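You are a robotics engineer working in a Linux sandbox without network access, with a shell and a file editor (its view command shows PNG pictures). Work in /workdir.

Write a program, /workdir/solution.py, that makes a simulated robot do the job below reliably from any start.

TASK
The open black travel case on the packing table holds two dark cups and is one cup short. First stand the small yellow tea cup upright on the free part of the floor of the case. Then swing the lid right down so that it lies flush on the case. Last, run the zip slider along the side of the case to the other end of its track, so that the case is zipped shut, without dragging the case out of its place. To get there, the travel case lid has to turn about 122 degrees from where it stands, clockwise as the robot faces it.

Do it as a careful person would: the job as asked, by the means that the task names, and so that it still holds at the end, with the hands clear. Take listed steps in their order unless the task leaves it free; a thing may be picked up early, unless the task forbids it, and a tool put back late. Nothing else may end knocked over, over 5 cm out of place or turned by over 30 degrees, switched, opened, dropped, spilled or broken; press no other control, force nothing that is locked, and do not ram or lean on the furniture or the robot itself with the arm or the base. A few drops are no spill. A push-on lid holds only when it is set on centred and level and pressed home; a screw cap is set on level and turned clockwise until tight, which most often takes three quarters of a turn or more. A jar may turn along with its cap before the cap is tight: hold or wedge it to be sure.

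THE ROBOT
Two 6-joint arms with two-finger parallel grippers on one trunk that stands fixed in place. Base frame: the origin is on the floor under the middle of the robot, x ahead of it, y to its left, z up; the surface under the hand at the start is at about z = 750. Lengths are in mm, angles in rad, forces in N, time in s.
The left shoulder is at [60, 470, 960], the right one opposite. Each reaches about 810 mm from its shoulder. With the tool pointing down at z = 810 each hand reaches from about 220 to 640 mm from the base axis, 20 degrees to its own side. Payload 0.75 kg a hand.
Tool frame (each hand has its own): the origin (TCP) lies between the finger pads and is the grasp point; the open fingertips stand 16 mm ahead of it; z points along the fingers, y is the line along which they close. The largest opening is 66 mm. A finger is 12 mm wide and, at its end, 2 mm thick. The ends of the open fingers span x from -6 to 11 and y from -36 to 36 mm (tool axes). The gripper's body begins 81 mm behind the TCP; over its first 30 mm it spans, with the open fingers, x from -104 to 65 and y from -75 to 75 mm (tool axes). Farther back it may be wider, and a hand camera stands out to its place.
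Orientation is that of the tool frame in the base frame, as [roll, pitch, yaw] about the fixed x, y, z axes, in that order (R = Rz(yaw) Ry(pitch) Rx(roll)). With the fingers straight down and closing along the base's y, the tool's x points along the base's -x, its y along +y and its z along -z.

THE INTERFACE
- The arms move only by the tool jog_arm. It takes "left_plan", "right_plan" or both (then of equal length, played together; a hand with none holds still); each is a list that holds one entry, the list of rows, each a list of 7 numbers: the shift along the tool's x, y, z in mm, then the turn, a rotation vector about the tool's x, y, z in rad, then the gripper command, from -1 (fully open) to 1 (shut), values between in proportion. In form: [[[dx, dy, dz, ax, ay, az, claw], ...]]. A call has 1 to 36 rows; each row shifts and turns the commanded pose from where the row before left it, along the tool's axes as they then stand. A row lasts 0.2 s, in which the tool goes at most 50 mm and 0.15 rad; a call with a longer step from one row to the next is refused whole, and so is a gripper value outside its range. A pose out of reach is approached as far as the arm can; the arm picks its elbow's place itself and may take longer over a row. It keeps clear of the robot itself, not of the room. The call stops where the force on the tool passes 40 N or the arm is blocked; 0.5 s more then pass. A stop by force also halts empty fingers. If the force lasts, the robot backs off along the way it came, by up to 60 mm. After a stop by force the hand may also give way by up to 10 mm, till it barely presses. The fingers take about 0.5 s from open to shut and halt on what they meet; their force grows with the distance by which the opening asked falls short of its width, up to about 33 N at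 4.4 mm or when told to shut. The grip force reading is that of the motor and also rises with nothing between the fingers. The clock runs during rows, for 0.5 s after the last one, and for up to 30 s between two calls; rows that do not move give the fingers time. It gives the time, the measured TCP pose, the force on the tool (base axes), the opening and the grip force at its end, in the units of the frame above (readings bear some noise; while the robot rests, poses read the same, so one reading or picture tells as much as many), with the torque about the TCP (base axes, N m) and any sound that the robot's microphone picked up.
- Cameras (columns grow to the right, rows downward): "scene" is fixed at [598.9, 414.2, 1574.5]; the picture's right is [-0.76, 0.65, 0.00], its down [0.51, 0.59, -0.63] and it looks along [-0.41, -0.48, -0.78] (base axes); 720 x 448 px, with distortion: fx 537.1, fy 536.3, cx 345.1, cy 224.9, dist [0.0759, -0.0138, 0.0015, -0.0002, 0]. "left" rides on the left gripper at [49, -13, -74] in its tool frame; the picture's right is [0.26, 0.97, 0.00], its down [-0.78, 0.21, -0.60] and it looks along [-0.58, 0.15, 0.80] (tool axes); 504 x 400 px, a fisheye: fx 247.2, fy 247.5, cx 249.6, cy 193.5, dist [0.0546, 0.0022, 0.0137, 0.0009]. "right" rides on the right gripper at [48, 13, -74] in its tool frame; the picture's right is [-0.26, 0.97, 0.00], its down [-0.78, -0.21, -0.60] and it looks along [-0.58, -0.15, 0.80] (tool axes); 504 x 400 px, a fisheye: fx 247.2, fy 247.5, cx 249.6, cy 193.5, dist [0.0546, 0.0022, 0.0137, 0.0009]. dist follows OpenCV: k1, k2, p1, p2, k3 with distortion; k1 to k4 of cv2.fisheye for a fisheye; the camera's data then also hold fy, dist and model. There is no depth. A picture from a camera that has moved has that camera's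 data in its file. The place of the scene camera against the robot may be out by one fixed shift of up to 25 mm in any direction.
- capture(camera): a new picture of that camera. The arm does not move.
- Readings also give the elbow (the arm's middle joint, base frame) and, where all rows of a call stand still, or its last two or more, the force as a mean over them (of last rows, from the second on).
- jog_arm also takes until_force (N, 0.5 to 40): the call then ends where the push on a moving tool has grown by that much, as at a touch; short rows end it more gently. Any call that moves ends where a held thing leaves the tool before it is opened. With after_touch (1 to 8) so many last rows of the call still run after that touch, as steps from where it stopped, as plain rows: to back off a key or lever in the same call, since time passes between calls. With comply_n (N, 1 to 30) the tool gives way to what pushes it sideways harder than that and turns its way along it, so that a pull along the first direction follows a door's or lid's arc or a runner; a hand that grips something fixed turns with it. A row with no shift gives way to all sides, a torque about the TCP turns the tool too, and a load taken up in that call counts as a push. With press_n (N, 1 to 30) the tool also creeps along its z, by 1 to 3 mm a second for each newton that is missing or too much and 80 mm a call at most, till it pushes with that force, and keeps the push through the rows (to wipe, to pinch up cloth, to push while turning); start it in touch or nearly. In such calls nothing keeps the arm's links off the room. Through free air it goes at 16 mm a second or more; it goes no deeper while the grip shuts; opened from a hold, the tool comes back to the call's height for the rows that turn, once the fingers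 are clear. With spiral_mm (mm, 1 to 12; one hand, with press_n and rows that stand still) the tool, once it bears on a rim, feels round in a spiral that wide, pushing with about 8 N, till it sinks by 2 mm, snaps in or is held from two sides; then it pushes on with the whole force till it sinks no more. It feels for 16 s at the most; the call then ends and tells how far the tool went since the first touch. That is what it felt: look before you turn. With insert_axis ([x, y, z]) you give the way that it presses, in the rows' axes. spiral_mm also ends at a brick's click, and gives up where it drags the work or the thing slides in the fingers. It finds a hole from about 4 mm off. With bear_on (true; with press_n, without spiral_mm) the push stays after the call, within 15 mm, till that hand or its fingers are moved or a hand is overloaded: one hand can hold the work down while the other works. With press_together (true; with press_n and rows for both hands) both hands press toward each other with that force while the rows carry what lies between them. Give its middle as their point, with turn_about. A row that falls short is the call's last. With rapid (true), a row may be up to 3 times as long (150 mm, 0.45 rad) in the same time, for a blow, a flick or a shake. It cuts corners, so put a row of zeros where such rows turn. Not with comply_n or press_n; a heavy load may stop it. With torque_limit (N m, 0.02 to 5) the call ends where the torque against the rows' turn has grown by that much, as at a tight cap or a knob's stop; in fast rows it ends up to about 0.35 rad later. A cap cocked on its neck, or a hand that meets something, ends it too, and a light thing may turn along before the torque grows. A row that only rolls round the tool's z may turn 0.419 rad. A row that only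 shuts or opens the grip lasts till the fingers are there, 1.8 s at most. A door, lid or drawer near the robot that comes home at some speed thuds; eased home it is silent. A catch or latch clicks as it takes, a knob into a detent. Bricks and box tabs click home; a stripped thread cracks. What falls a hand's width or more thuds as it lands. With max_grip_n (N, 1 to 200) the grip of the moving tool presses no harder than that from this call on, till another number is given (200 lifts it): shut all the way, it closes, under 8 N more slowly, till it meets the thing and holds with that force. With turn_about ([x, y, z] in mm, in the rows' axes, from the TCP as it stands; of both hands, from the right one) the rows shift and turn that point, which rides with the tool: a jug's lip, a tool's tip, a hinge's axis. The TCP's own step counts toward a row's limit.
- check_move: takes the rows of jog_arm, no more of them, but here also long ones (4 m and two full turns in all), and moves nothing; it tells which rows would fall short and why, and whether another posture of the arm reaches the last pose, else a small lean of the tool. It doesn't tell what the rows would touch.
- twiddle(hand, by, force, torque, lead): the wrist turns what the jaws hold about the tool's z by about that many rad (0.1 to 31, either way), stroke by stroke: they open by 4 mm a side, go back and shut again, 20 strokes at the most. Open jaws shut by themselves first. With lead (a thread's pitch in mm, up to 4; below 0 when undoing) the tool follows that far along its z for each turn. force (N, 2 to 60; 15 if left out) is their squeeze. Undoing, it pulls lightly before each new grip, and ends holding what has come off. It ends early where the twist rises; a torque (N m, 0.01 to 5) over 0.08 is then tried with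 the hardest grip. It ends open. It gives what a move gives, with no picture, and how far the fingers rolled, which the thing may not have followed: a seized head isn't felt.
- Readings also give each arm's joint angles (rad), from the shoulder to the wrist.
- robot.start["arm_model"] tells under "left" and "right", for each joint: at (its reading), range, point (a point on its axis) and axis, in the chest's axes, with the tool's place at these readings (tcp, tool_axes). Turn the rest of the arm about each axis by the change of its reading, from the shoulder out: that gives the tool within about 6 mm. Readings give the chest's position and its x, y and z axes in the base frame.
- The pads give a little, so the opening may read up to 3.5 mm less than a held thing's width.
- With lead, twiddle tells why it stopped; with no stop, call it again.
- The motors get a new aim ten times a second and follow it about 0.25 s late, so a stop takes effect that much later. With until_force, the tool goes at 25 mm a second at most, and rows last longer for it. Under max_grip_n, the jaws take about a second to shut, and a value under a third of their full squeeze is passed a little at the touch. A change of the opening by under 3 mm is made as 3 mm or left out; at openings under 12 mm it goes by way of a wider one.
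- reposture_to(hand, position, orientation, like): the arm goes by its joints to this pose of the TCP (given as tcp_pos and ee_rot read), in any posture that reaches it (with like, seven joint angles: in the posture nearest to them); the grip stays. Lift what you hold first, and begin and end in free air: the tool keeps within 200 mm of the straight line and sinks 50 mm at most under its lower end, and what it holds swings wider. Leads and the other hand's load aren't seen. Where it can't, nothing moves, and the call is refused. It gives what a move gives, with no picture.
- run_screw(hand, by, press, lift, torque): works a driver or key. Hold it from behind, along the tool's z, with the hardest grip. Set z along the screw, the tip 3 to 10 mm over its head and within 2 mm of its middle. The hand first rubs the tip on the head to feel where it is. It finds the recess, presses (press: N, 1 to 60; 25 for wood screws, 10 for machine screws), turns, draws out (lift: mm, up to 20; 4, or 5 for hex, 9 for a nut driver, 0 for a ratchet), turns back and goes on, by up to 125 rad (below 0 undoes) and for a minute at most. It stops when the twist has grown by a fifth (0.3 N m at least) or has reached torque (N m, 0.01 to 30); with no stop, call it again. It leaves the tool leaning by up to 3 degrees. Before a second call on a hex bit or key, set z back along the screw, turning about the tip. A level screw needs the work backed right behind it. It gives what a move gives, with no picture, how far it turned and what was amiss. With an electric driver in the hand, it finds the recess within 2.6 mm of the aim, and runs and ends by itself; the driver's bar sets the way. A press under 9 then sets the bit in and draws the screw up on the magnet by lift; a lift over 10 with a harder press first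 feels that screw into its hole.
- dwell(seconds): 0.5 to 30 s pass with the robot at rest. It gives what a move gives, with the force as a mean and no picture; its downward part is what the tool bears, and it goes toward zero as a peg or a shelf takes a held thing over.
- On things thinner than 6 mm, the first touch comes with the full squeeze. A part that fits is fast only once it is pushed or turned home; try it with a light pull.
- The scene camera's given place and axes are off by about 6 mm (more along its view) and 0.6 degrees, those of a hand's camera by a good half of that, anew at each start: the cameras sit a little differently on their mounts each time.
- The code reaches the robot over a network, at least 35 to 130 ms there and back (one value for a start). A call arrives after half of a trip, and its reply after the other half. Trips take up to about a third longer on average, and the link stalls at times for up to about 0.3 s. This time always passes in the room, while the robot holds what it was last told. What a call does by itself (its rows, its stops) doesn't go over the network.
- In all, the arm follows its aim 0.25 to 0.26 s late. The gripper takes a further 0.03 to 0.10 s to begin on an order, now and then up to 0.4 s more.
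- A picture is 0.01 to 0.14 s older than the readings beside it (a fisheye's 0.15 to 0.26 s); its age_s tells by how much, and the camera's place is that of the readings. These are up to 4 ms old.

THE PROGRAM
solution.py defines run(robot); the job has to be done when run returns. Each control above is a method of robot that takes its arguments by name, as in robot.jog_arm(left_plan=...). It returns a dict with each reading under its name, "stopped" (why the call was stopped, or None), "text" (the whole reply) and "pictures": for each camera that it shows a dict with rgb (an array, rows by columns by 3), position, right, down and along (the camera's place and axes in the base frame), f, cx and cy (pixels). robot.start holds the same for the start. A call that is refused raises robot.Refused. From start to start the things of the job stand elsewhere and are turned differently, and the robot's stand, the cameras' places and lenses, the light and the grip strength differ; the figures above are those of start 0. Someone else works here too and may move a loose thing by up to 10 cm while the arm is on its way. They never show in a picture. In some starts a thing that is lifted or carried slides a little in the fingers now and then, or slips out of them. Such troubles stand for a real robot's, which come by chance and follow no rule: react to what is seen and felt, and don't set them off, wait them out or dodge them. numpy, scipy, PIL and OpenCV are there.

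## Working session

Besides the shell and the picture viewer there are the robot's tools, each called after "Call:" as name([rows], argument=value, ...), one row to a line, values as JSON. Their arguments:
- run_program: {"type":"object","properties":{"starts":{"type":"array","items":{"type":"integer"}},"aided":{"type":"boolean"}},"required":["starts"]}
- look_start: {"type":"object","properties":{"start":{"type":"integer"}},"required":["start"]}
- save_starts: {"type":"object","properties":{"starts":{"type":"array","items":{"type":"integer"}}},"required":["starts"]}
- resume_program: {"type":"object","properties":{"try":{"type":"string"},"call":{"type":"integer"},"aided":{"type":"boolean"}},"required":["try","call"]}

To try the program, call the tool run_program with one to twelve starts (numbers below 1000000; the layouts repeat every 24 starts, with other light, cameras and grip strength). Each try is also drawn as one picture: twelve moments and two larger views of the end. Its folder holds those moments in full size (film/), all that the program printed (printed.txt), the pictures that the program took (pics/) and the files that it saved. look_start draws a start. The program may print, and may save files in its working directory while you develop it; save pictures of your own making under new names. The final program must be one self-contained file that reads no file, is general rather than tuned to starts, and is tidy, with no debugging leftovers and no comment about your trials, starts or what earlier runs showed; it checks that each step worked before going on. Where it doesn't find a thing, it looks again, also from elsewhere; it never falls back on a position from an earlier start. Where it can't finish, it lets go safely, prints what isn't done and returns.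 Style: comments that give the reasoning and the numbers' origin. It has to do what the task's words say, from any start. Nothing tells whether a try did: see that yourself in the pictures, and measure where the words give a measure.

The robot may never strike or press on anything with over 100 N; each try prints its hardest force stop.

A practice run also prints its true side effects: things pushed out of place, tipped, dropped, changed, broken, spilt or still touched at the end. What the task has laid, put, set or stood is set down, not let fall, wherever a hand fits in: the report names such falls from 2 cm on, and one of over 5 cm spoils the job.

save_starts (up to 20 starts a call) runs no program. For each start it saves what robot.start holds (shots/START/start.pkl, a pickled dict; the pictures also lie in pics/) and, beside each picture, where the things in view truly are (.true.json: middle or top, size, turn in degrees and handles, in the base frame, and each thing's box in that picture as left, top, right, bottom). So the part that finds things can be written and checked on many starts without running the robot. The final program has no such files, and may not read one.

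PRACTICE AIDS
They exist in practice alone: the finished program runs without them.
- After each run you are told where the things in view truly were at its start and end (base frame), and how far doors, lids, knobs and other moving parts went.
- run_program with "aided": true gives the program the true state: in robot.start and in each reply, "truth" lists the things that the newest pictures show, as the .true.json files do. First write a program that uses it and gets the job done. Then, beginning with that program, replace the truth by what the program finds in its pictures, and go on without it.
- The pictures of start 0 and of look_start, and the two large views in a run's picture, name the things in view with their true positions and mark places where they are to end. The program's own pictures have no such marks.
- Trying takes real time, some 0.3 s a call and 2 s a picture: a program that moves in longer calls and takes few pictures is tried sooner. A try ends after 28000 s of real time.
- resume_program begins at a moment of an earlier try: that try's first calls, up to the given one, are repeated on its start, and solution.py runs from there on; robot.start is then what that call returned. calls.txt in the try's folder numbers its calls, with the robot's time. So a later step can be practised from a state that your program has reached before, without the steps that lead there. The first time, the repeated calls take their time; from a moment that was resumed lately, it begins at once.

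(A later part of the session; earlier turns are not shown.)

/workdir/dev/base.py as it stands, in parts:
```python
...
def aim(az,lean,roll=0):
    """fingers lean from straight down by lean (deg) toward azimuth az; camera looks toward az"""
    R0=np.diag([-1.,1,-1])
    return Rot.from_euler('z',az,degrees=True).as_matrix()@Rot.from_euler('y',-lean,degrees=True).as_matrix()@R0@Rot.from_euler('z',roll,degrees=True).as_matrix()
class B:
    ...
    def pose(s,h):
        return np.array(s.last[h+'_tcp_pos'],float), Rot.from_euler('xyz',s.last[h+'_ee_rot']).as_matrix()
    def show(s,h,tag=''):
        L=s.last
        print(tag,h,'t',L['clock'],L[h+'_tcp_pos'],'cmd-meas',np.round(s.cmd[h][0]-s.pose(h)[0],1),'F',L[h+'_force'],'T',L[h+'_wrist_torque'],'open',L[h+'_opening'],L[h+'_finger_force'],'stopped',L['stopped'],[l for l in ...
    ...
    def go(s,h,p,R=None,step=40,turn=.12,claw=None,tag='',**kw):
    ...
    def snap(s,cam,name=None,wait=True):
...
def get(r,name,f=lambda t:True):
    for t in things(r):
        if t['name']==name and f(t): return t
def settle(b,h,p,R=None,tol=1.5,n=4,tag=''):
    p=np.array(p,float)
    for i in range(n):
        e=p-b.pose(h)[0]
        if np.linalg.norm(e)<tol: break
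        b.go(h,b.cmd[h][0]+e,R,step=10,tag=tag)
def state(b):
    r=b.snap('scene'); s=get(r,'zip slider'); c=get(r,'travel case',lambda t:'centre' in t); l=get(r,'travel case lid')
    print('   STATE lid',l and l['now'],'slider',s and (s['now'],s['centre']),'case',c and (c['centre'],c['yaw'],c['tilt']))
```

View /workdir/pics/m.png

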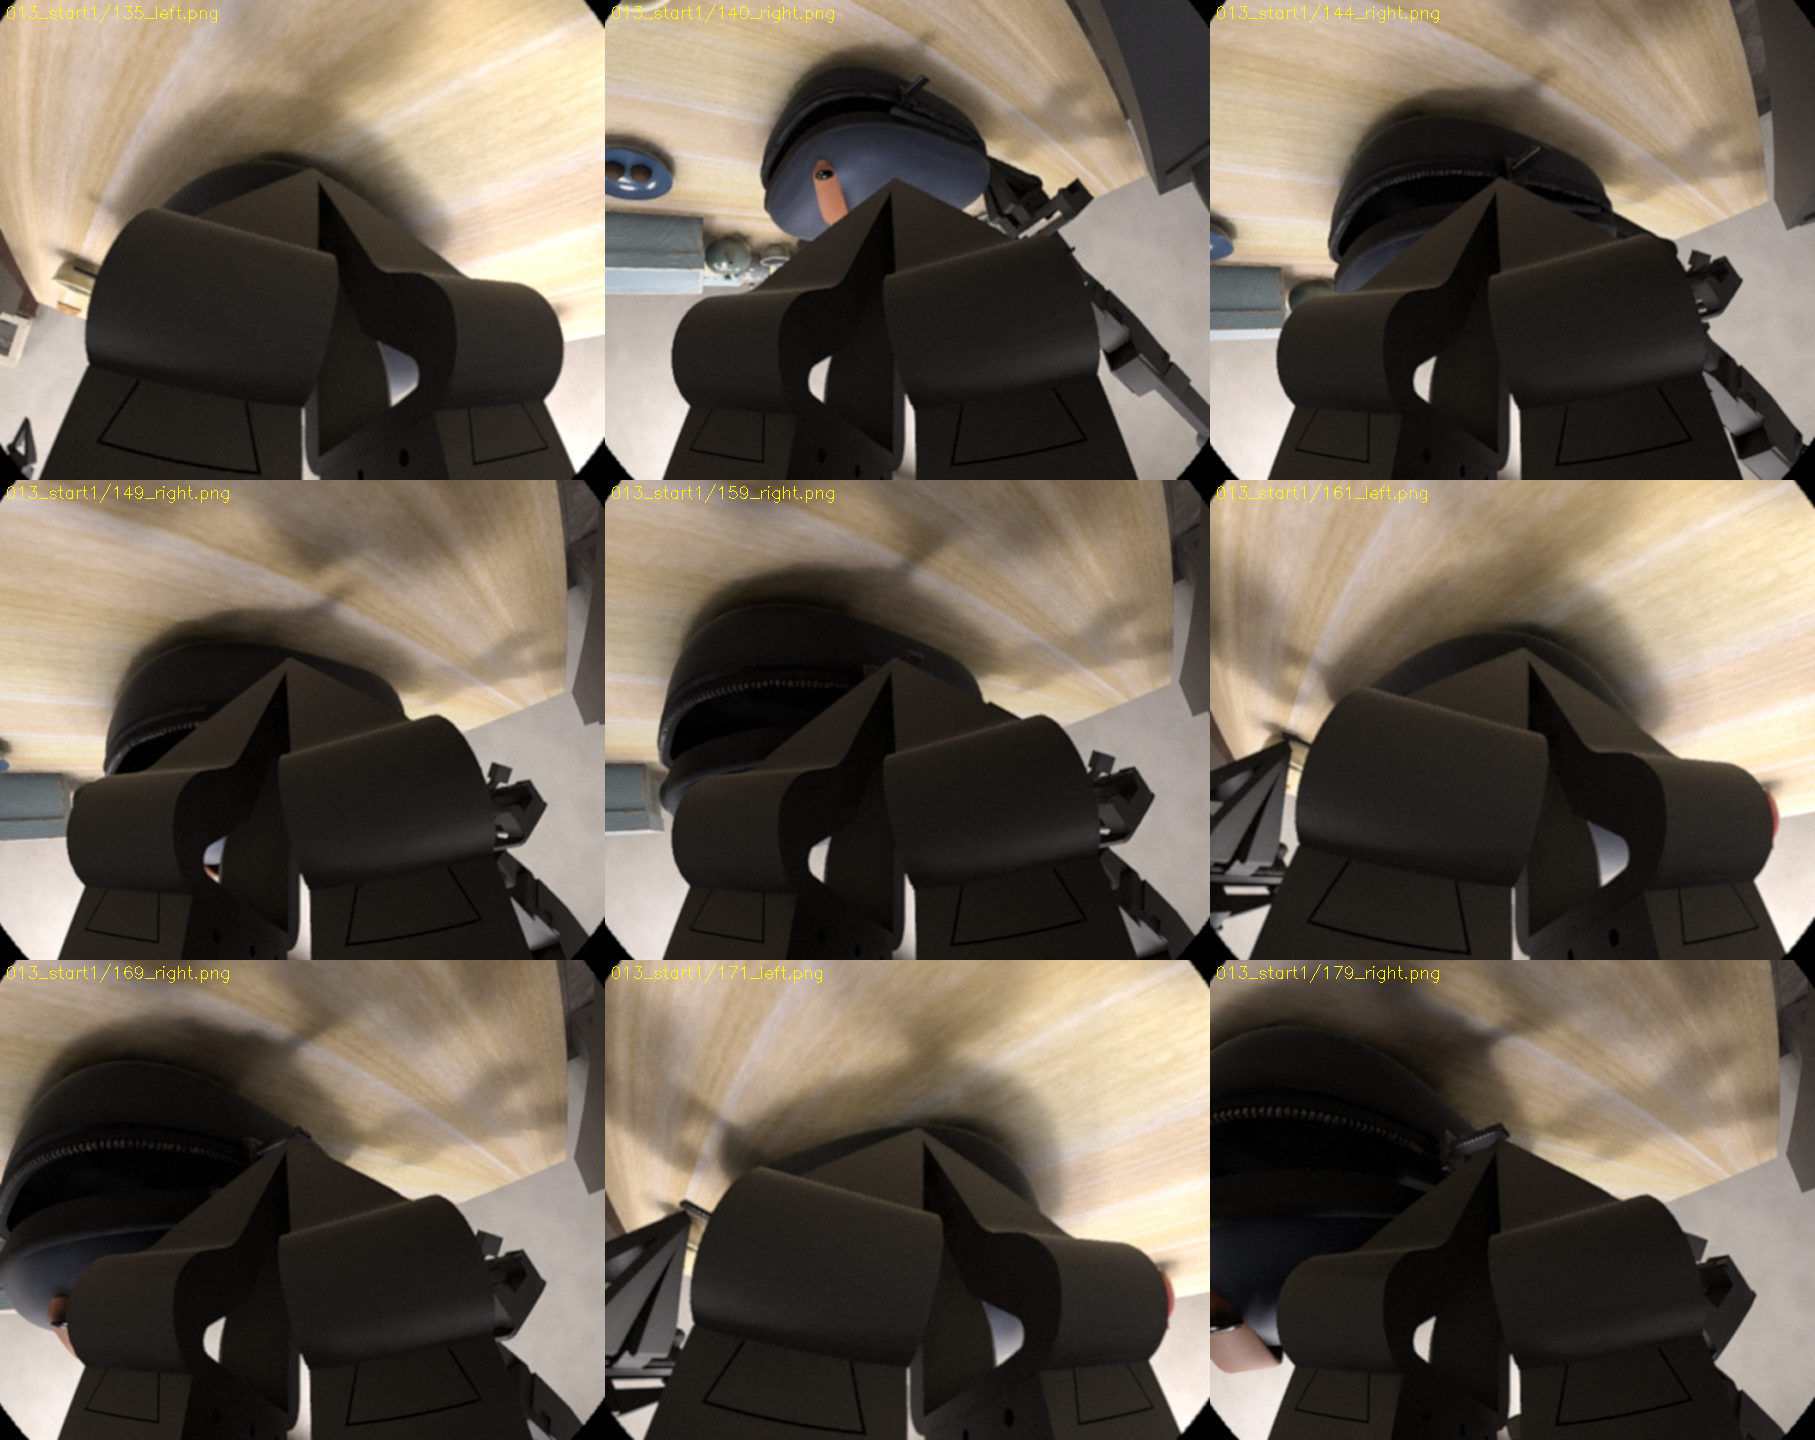

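View /workdir/runs/013_start1/film.png

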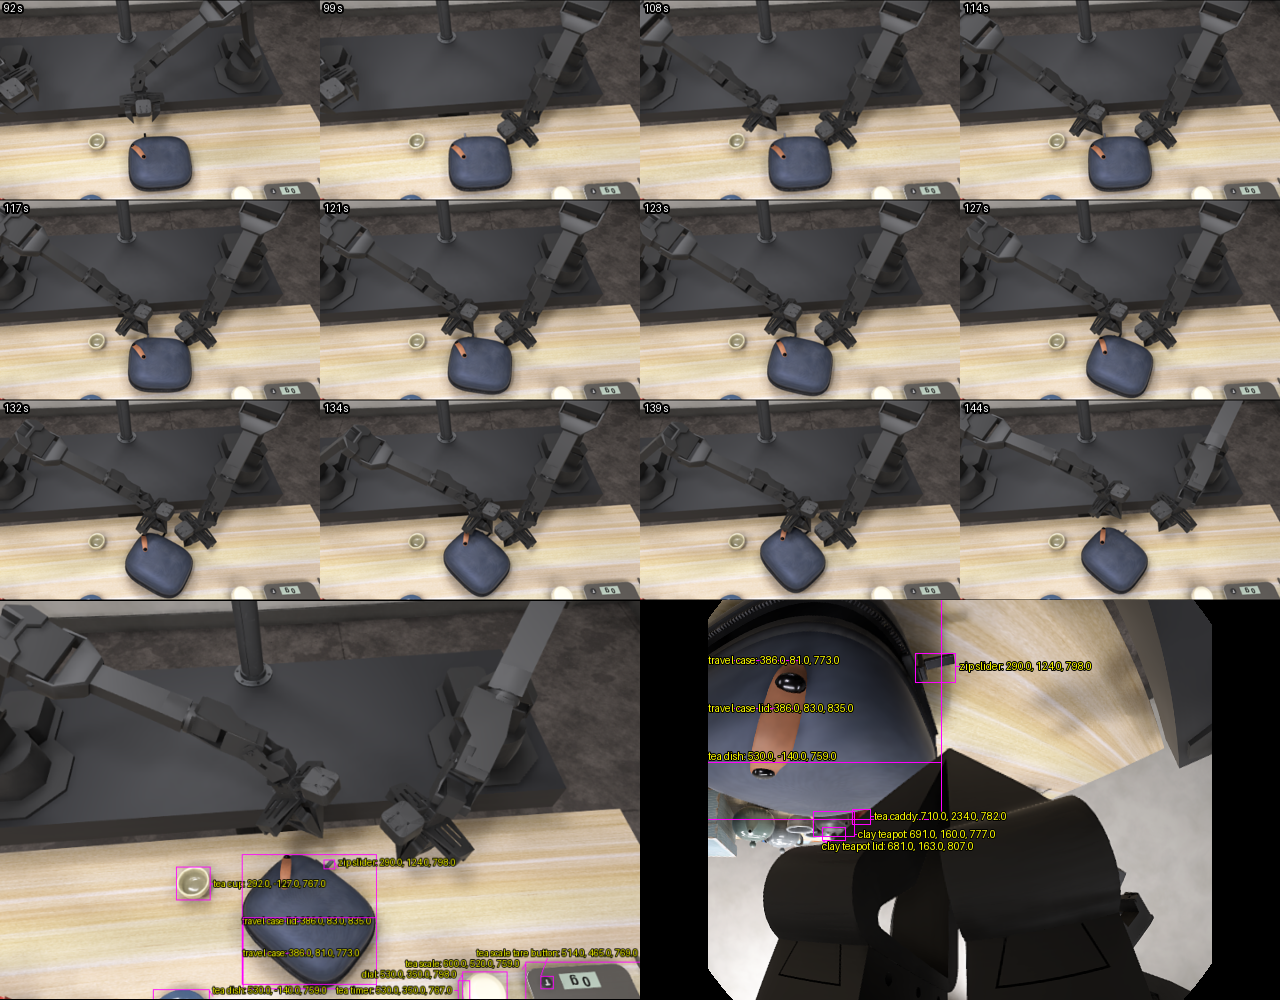

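```bash
cd /workdir; cat dev/base.py > solution.py; cat >> solution.py <<'E'
def run(robot):
    b=B(robot); r=b.snap('scene')
    t=get(r,'travel case',lambda t:'centre' in t); c=np.array(t['centre'])-[0,0,23]; yaw=t['yaw']; Rc=Rot.from_euler('z',yaw,degrees=True).as_matrix()
    b.claw={'left':1,'right':1}
    b.go('left',[220,100,1000],aim(0,28),claw=0)
    r=b.snap('scene'); s=np.array(get(r,'zip slider')['handles'][0])
    R=aim(yaw,20); p=s+[2,0,0]-R@[2,0,9]-[0.5,-3.5,-2]
    b.go('left',p+[-25,0,60],R); b.snap('left'); b.go('left',p+[-10,0,25],R,step=10); b.snap('left'); b.go('left',p+[0,0,-3],step=6); settle(b,'left',p,n=2,tol=2.5); b.snap('left')
    b.go('left',b.cmd['left'][0],claw=1); b.last=robot.dwell(seconds=1); b.show('left'); state(b)
    p0=b.pose('left')[0]
    b.go('left',b.cmd['left'][0]+[0,4,6],step=4); state(b)
    for i in range(12):
        q=b.pose('left')[0]-p0; rest=99-q[1]
        if rest<1: break
        b.go('left',b.cmd['left'][0]+[-q[0]*.7,min(12,rest),np.clip((-3-q[2])*1.2,-4,6)],step=6); print(np.round(b.pose('left')[0]-p0,1)); state(b)
        if i%3==2: b.snap('left')
    b.go('left',b.cmd['left'][0]+[0,-4,10],step=4);  state(b)
    b.go('left',b.cmd['left'][0],claw=0); b.last=robot.dwell(seconds=1); state(b)
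    b.go('left',b.cmd['left'][0]+[-30,0,60]); b.snap('left'); state(b)
E
```

```text
(no output)
```

Call:
resume_program(try="runs/005_start1", call=109, aided=true)

```text
start 1: the program ran to its end; ended at 127 s after 52 calls; force stops 0; side effects: none; picture: runs/014_start1/film.png
truly, at the start (base frame, mm): tea cup middle [292.0, -127.0, 767.0], turned -29.0 degrees; travel case top [400.0, 100.0, 755.0], turned 1.0 degrees; travel case lid middle [399.0, 295.0, 868.0], turned to 125.0 degrees (shut 0.0, open 125.0); zip slider middle [301.0, 55.0, 798.0], slid to 95.0 (shut 0.0, open 95.0); travel case middle [400.0, 100.0, 773.0], turned 0.0 degrees; tea cup middle [368.0, 140.0, 771.0], turned 1.0 degrees; tea cup middle [432.0, 135.0, 771.0], turned 1.0 degrees; pressed tea button middle [530.0, -125.0, 761.0], turned -90.0 degrees; tea dish middle [530.0, -140.0, 759.0], turned -90.0 degrees; pressed tea button middle [530.0, -155.0, 761.0], turned -90.0 degrees; dial middle [530.0, 350.0, 798.0], turned to 0.0 degrees (shut 0.0, open 355.0)
truly, at the end (base frame, mm): tea cup middle [292.0, -127.0, 767.0], turned -29.0 degrees; travel case lid middle [399.0, 108.0, 836.0], turned to 3.8 degrees (shut 0.0, open 125.0); zip slider middle [301.0, 157.0, 798.0], slid to -0.0 (shut 0.0, open 95.0); tea cup middle [368.0, 147.0, 771.0], turned 0.0 degrees; travel case middle [400.0, 106.0, 773.0], turned 0.0 degrees; dial middle [530.0, 350.0, 798.0], turned to 0.0 degrees (shut 0.0, open 355.0); tea timer middle [530.0, 350.0, 767.0], turned -90.0 degrees; tasting bowl middle [540.0, -290.0, 773.0], turned -90.0 degrees; small gift box lid middle [560.0, -470.0, 837.0], turned -88.0 degrees; pressed tea button middle [530.0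, -155.0, 761.0], turned -90.0 degrees; tea dish middle [530.0, -140.0, 759.0], turned -90.0 degrees; pressed tea button middle [530.0, -125.0, 761.0], turned -90.0 degrees; tea scale tare button middle [514.0, 465.0, 769.0], slid to -0.0 (shut 0.0, open 2.0); small gift box middle [560.0, -470.0, 798.0], turned -88.0 degrees; clay teapot lid middle [681.0, 163.0, 807.0], turned -90.0 degrees; clay teapot middle [691.0, 160.0, 777.0], turned 164.0 degrees
truly, parts that move: travel case lid turns from 0 (shut) to 125 (open) degrees: 125 at the start, 3.5 to 125 on the way, 3.8 at the end; zip slider slides from 0 (shut) to 95 (open) mm: 95 at the start, -0 to 95 on the way, -0 at the end; dial turns from 0 (shut) to 355 (open) degrees: 0 at the start, 0 to 0 on the way, 0 at the end; tea scale tare button slides from 0 (shut) to 2 (open) mm: -0 at the start, -0 to -0 on the way, -0 at the end
 0.3] T [0.38, 0.15, 0.12] open 7.0 29.3 stopped None []
[-0.3 22.6 -1.1]
   STATE lid 3.9 slider (73.9, [301.0, 76.0, 798.0]) case ([400.0, 99.0, 773.0], 0.0, 0)
 left t 110.5 [292.2, 90.3, 805.3] cmd-meas [3.2 5.6 7.3] F [3.9, -15.8, 1.3] T [0.33, 0.1, 0.09] open 7.0 29.3 stopped None []
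[-0.4 32.9 -1.1]
   STATE lid 3.9 slider (63.9, [301.0, 86.0, 798.0]) case ([400.0, 99.0, 773.0], 0.0, 0)
 left t 112.8 [292.3, 101.5, 805.0] cmd-meas [3.4 6.4 5.3] F [2.8, -14.5, 3.6] T [0.33, 0.08, 0.13] open 7.0 28.5 stopped None []
[-0.3 44.1 -1.4]
   STATE lid 3.8 slider (52.7, [301.0, 97.0, 798.0]) case ([400.0, 99.0, 773.0], 0.0, 0)
 left t 114.0 [292.2, 112.9, 805.0] cmd-meas [3.7 7.  3.4] F [1.4, -13.1, 3.5] T [0.32, 0.09, 0.13] open 7.0 28.8 stopped None []
[-0.4 55.5 -1.4]
   STATE lid 4.3 slider (41.5, [301.0, 108.0, 798.0]) case ([400.0, 99.0, 773.0], 0.0, 0)
 left t 115.2 [291.3, 123.8, 803.0] cmd-meas [4.9 8.1 3.5] F [0.0, -14.2, 4.8] T [0.33, 0.06, 0.11] open 7.0 29.0 stopped None []
[-1.3 66.4 -3.4]
   STATE lid 4.8 slider (31.2, [300.0, 119.0, 796.0]) case ([399.0, 99.0, 776.0], -1.0, 3)
 left t 117.5 [292.8, 137.0, 802.7] cmd-meas [3.9 6.9 4.6] F [1.2, -14.1, 1.6] T [0.33, 0.11, 0.13] open 7.0 29.1 stopped None []
[ 0.2 79.6 -3.7]
   STATE lid 5.5 slider (18.9, [301.0, 132.0, 796.0]) case ([401.0, 100.0, 776.0], -1.0, 3)
 left t 118.7 [293.0, 150.4, 802.7] cmd-meas [3.6 5.5 5.5] F [1.8, -13.0, 1.8] T [0.32, 0.07, 0.16] open 7.0 29.2 stopped None []
[ 0.4 93.  -3.7]
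   STATE lid 3.5 slider (5.8, [301.0, 146.0, 796.0]) case ([401.0, 100.0, 776.0], -1.0, 3)
 left t 119.7 [293.2, 156.6, 802.6] cmd-meas [3.1 5.3 6.4] F [3.5, -15.5, 1.2] T [0.35, 0.09, 0.11] open 7.0 29.3 stopped None []
[ 0.6 99.2 -3.8]
   STATE lid 3.5 slider (-0.0, [302.0, 152.0, 796.0]) case ([401.0, 100.0, 776.0], -1.0, 3)
 left t 122.0 [292.3, 161.2, 804.8] cmd-meas [ 4.  -3.3 14.2] F [-0.5, 1.1, -3.9] T [-0.39, -0.13, -0.25] open 7.0 28.8 stopped None []
   STATE lid 3.8 slider (-0.0, [301.0, 157.0, 798.0]) case ([400.0, 106.0, 773.0], 0.0, 0)
 left t 123.5 [292.2, 161.2, 804.8] cmd-meas [ 4.1 -3.3 14.2] F [1.0, -2.9, 1.0] T [0.42, -0.03, 0.08] open 33.0 0.1 stopped None []
   STATE lid 3.8 slider (-0.0, [301.0, 157.0, 798.0]) case ([400.0, 106.0, 773.0], 0.0, 0)
 left t 126.0 [265.7, 161.1, 863.2] cmd-meas [ 0.6 -3.2 15.8] F [0.2, 0.7, -9.2] T [-0.3, -0.11, -0.17] open 33.0 0.1 stopped None []
   STATE lid 3.8 slider (-0.0, [301.0, 157.0, 798.0]) case ([400.0, 106.0, 773.0], 0.0, 0)
```

```bash
cd /workdir; cut -c1-130 runs/014_start1/printed.txt
```

```text
 left t 94.0 [218.7, 99.3, 981.0] cmd-meas [ 1.3  0.7 19. ] F [2.0, -4.4, -6.2] T [-0.37, 0.13, -0.11] open 33.0 0.1 stopped None 
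 left t 95.5 [264.2, 61.2, 864.9] cmd-meas [ 3.1 -3.7  3.2] F [-5.1, 12.8, 1.2] T [0.38, -0.03, 0.13] open 33.0 0.0 stopped None [
 left t 97.9 [279.3, 58.4, 829.3] cmd-meas [ 3.  -0.9  3.8] F [-3.9, 7.7, 4.6] T [0.36, 0.11, 0.2] open 33.0 0.0 stopped None []
 left t 100.6 [289.6, 59.5, 802.0] cmd-meas [ 2.7 -2.   3.1] F [-4.1, 10.3, 5.4] T [0.36, 0.13, 0.16] open 33.0 0.0 stopped None [
 left t 101.3 [292.5, 57.1, 805.0] cmd-meas [ 2.5 -1.6  6.3] F [-6.0, 12.3, 0.4] T [-0.39, -0.1, -0.17] open 33.0 0.1 stopped None
 left t 102.2 [292.4, 57.9, 805.4] cmd-meas [ 2.4 -2.   9. ] F [-4.6, 11.0, -0.8] T [-0.37, -0.14, -0.19] open 33.0 0.1 stopped No
 left t 104.2 [292.5, 57.7, 806.2] cmd-meas [ 2.3 -1.8  8.2] F [-5.5, 10.5, -0.1] T [-0.41, -0.13, -0.17] open 7.0 28.9 stopped No
 left t 105.9 [292.6, 57.4, 806.4] cmd-meas [ 2.2 -1.5  8. ] F [-4.8, 9.7, 0.0] T [-0.37, -0.05, -0.16] open 7.0 29.1 stopped None
   STATE lid 3.9 slider (94.3, [301.0, 53.0, 798.0]) case ([400.0, 98.0, 773.0], 0.0, 0)
 left t 106.9 [292.5, 58.4, 805.6] cmd-meas [ 2.3  1.5 14.8] F [4.3, -13.8, -4.8] T [-0.39, -0.1, -0.13] open 7.0 29.2 stopped Non
   STATE lid 3.9 slider (94.3, [301.0, 54.0, 798.0]) case ([400.0, 99.0, 773.0], 0.0, 0)
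 left t 108.1 [292.1, 70.5, 805.8] cmd-meas [ 2.8  1.4 12. ] F [5.6, -16.3, -1.3] T [0.36, 0.12, 0.09] open 7.0 28.6 stopped None 
[-0.5 13.1 -0.6]
   STATE lid 3.9 slider (83.4, [301.0, 66.0, 798.0]) case ([400.0, 99.0, 773.0], 0.0, 0)
 left t 109.3 [292.3, 80.0, 805.3] cmd-meas [2.9 3.9 9.6] F [3.7, -15.1, 0.3] T [0.38, 0.15, 0.12] open 7.0 29.3 stopped None []
[-0.3 22.6 -1.1]
   STATE lid 3.9 slider (73.9, [301.0, 76.0, 798.0]) case ([400.0, 99.0, 773.0], 0.0, 0)
 left t 110.5 [292.2, 90.3, 805.3] cmd-meas [3.2 5.6 7.3] F [3.9, -15.8, 1.3] T [0.33, 0.1, 0.09] open 7.0 29.3 stopped None []
[-0.4 32.9 -1.1]
   STATE lid 3.9 slider (63.9, [301.0, 86.0, 798.0]) case ([400.0, 99.0, 773.0], 0.0, 0)
 left t 112.8 [292.3, 101.5, 805.0] cmd-meas [3.4 6.4 5.3] F [2.8, -14.5, 3.6] T [0.33, 0.08, 0.13] open 7.0 28.5 stopped None []
[-0.3 44.1 -1.4]
   STATE lid 3.8 slider (52.7, [301.0, 97.0, 798.0]) case ([400.0, 99.0, 773.0], 0.0, 0)
 left t 114.0 [292.2, 112.9, 805.0] cmd-meas [3.7 7.  3.4] F [1.4, -13.1, 3.5] T [0.32, 0.09, 0.13] open 7.0 28.8 stopped None []
[-0.4 55.5 -1.4]
   STATE lid 4.3 slider (41.5, [301.0, 108.0, 798.0]) case ([400.0, 99.0, 773.0], 0.0, 0)
 left t 115.2 [291.3, 123.8, 803.0] cmd-meas [4.9 8.1 3.5] F [0.0, -14.2, 4.8] T [0.33, 0.06, 0.11] open 7.0 29.0 stopped None []
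[-1.3 66.4 -3.4]
   STATE lid 4.8 slider (31.2, [300.0, 119.0, 796.0]) case ([399.0, 99.0, 776.0], -1.0, 3)
 left t 117.5 [292.8, 137.0, 802.7] cmd-meas [3.9 6.9 4.6] F [1.2, -14.1, 1.6] T [0.33, 0.11, 0.13] open 7.0 29.1 stopped None []
[ 0.2 79.6 -3.7]
   STATE lid 5.5 slider (18.9, [301.0, 132.0, 796.0]) case ([401.0, 100.0, 776.0], -1.0, 3)
 left t 118.7 [293.0, 150.4, 802.7] cmd-meas [3.6 5.5 5.5] F [1.8, -13.0, 1.8] T [0.32, 0.07, 0.16] open 7.0 29.2 stopped None []
[ 0.4 93.  -3.7]
   STATE lid 3.5 slider (5.8, [301.0, 146.0, 796.0]) case ([401.0, 100.0, 776.0], -1.0, 3)
 left t 119.7 [293.2, 156.6, 802.6] cmd-meas [3.1 5.3 6.4] F [3.5, -15.5, 1.2] T [0.35, 0.09, 0.11] open 7.0 29.3 stopped None []
[ 0.6 99.2 -3.8]
   STATE lid 3.5 slider (-0.0, [302.0, 152.0, 796.0]) case ([401.0, 100.0, 776.0], -1.0, 3)
 left t 122.0 [292.3, 161.2, 804.8] cmd-meas [ 4.  -3.3 14.2] F [-0.5, 1.1, -3.9] T [-0.39, -0.13, -0.25] open 7.0 28.8 stopped No
   STATE lid 3.8 slider (-0.0, [301.0, 157.0, 798.0]) case ([400.0, 106.0, 773.0], 0.0, 0)
 left t 123.5 [292.2, 161.2, 804.8] cmd-meas [ 4.1 -3.3 14.2] F [1.0, -2.9, 1.0] T [0.42, -0.03, 0.08] open 33.0 0.1 stopped None 
   STATE lid 3.8 slider (-0.0, [301.0, 157.0, 798.0]) case ([400.0, 106.0, 773.0], 0.0, 0)
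 left t 126.0 [265.7, 161.1, 863.2] cmd-meas [ 0.6 -3.2 15.8] F [0.2, 0.7, -9.2] T [-0.3, -0.11, -0.17] open 33.0 0.1 stopped None
   STATE lid 3.8 slider (-0.0, [301.0, 157.0, 798.0]) case ([400.0, 106.0, 773.0], 0.0, 0)
```

```bash
cd /workdir; cat dev/base.py > solution.py; cat >> solution.py <<'E'
def run(robot):
    b=B(robot); rng=np.random.default_rng(1); log=[]
    def go(h,p,R,**k):
        b.go(h,p,R,**k); log.append((h,b.cmd[h],{k:v for k,v in b.last.items() if k not in('pictures','truth','text')}))
    for h in b.cmd: log.append((h,b.cmd[h],{k:v for k,v in b.last.items() if k not in('pictures','truth','text')}))
    go('left',[280,450,1080],aim(-30,0))
    for p,az,l in [([300,-250,900],40,20),([430,-100,900],50,25),([420,30,930],55,25)]:
        for i in range(9):
            go('right',p+rng.uniform(-25,25,3),aim(az+rng.uniform(-8,8),l+rng.uniform(-6,6)),step=[8,20,40][i%3])
    go('right',[280,-400,1080],aim(30,0))
    for p,az,l in [([400,300,1060],-60,10),([250,50,1000],0,10),([250,50,890],0,20)]:
        for i in range(9):
            go('left',p+rng.uniform(-25,25,3),aim(az+rng.uniform(-8,8),l+rng.uniform(-6,6)),step=[8,20,40][i%3])
    pickle.dump((robot.start['arm_model'],log),open('log.pkl','wb'))
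E
python - <<'E'
import pickle,numpy as np
np.set_printoptions(precision=2,suppress=True,linewidth=200)
for s in range(24):
    d=pickle.load(open(f'/workdir/shots/{s}/start.pkl','rb'))
    print(s,d['left_tcp_pos'],d['left_ee_rot'],d['right_tcp_pos'],d['right_ee_rot'],d['left_opening'],d['chest position'])
E
```

```text
0 [264.8, 117.3, 1100.1] [3.133, -0.007, 3.141] [278.0, -81.8, 1099.5] [-3.131, -0.005, -3.142] 65.9 [0.1, 0.1, 960.0]
1 [275.4, 223.5, 1141.6] [3.136, -0.003, 3.142] [283.7, -61.8, 1098.6] [-3.128, -0.007, -3.14] 66.0 [-0.0, -0.1, 960.1]
2 [323.6, 266.0, 1131.2] [3.135, -0.005, 3.14] [287.6, -38.1, 1098.6] [-3.129, -0.005, -3.14] 65.9 [0.1, -0.2, 960.2]
3 [303.3, 183.4, 1100.8] [3.133, -0.005, 3.14] [283.6, -62.7, 1098.9] [-3.13, -0.007, -3.14] 66.1 [0.0, 0.1, 960.1]
4 [260.9, 126.3, 1099.8] [3.131, -0.007, 3.14] [269.8, -106.3, 1099.3] [-3.131, -0.005, 3.14] 66.0 [0.1, 0.1, 960.1]
5 [310.2, 172.1, 1135.8] [3.133, -0.005, -3.141] [283.3, -63.6, 1098.8] [-3.129, -0.007, 3.141] 65.9 [-0.1, 0.2, 960.2]
6 [261.2, 126.0, 1099.9] [3.131, -0.007, 3.14] [271.0, -104.5, 1099.5] [-3.129, -0.005, -3.14] 66.1 [-0.1, -0.0, 959.8]
7 [332.2, 255.1, 1100.6] [3.134, -0.007, 3.14] [300.6, -470.2, 1158.3] [-3.14, -0.009, -3.138] 66.0 [0.1, -0.3, 960.0]
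8 [304.3, 181.7, 1100.2] [3.133, -0.007, 3.14] [277.7, -81.7, 1099.7] [-3.131, -0.005, -3.14] 65.9 [0.1, -0.2, 960.1]
9 [261.7, 126.0, 1100.0] [3.131, -0.003, 3.14] [279.4, -78.5, 1098.9] [-3.131, -0.007, -3.141] 66.1 [-0.1, -0.1, 960.0]
10 [259.3, 130.0, 1137.2] [3.131, -0.005, 3.14] [275.3, -92.3, 1099.5] [-3.131, -0.005, -3.141] 65.9 [0.1, -0.2, 959.9]
11 [347.3, 346.7, 1101.6] [3.136, -0.005, -3.142] [300.4, -470.8, 1158.2] [-3.14, -0.007, -3.14] 66.0 [0.0, -0.1, 960.0]
12 [261.6, 125.0, 1100.5] [3.133, -0.007, 3.141] [273.5, -95.8, 1100.0] [-3.132, -0.005, -3.141] 65.9 [-0.0, -0.0, 960.1]
13 [298.5, 191.0, 1100.1] [3.133, -0.009, 3.14] [277.9, -84.0, 1099.0] [-3.129, -0.007, -3.14] 65.9 [0.0, -0.0, 960.1]
14 [300.2, 188.7, 1100.2] [3.133, -0.007, -3.141] [278.3, -81.6, 1099.6] [-3.131, -0.005, 3.14] 65.9 [0.0, -0.1, 960.1]
15 [266.0, 116.0, 1099.6] [3.131, -0.007, 3.14] [274.5, -94.5, 1099.3] [-3.129, -0.007, 3.141] 65.9 [-0.0, 0.0, 960.0]
16 [316.1, 160.6, 1100.7] [3.134, -0.004, 3.142] [279.7, -77.4, 1098.9] [-3.131, -0.005, 3.141] 65.9 [0.1, 0.1, 959.9]
17 [307.1, 177.3, 1100.3] [3.135, -0.007, 3.141] [277.2, -85.5, 1099.6] [-3.133, -0.005, 3.142] 66.0 [-0.0, 0.1, 960.1]
18 [311.2, 169.0, 1100.3] [3.133, -0.007, 3.14] [278.7, -80.0, 1099.2] [-3.129, -0.007, 3.142] 65.9 [0.1, 0.0, 960.1]
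19 [315.2, 275.2, 1101.0] [3.136, -0.007, 3.14] [289.1, -29.0, 1098.9] [-3.129, -0.007, -3.141] 65.9 [0.0, -0.1, 960.0]
20 [306.3, 178.5, 1099.7] [3.131, -0.007, 3.14] [273.5, -97.1, 1098.8] [-3.129, -0.007, 3.141] 65.9 [-0.2, 0.1, 960.1]
21 [307.3, 176.7, 1100.8] [3.133, -0.005, -3.142] [281.9, -67.6, 1099.1] [-3.13, -0.007, -3.14] 66.0 [0.1, 0.2, 959.9]
22 [308.6, 175.3, 1099.8] [3.131, -0.007, -3.141] [280.7, -72.9, 1098.7] [-3.129, -0.007, -3.14] 66.0 [0.2, -0.0, 959.9]
23 [413.0, 429.3, 1101.0] [3.14, -0.011, 3.138] [300.7, -469.8, 1158.2] [3.14, -0.007, -3.138] 66.0 [-0.1, 0.0, 960.2]
```

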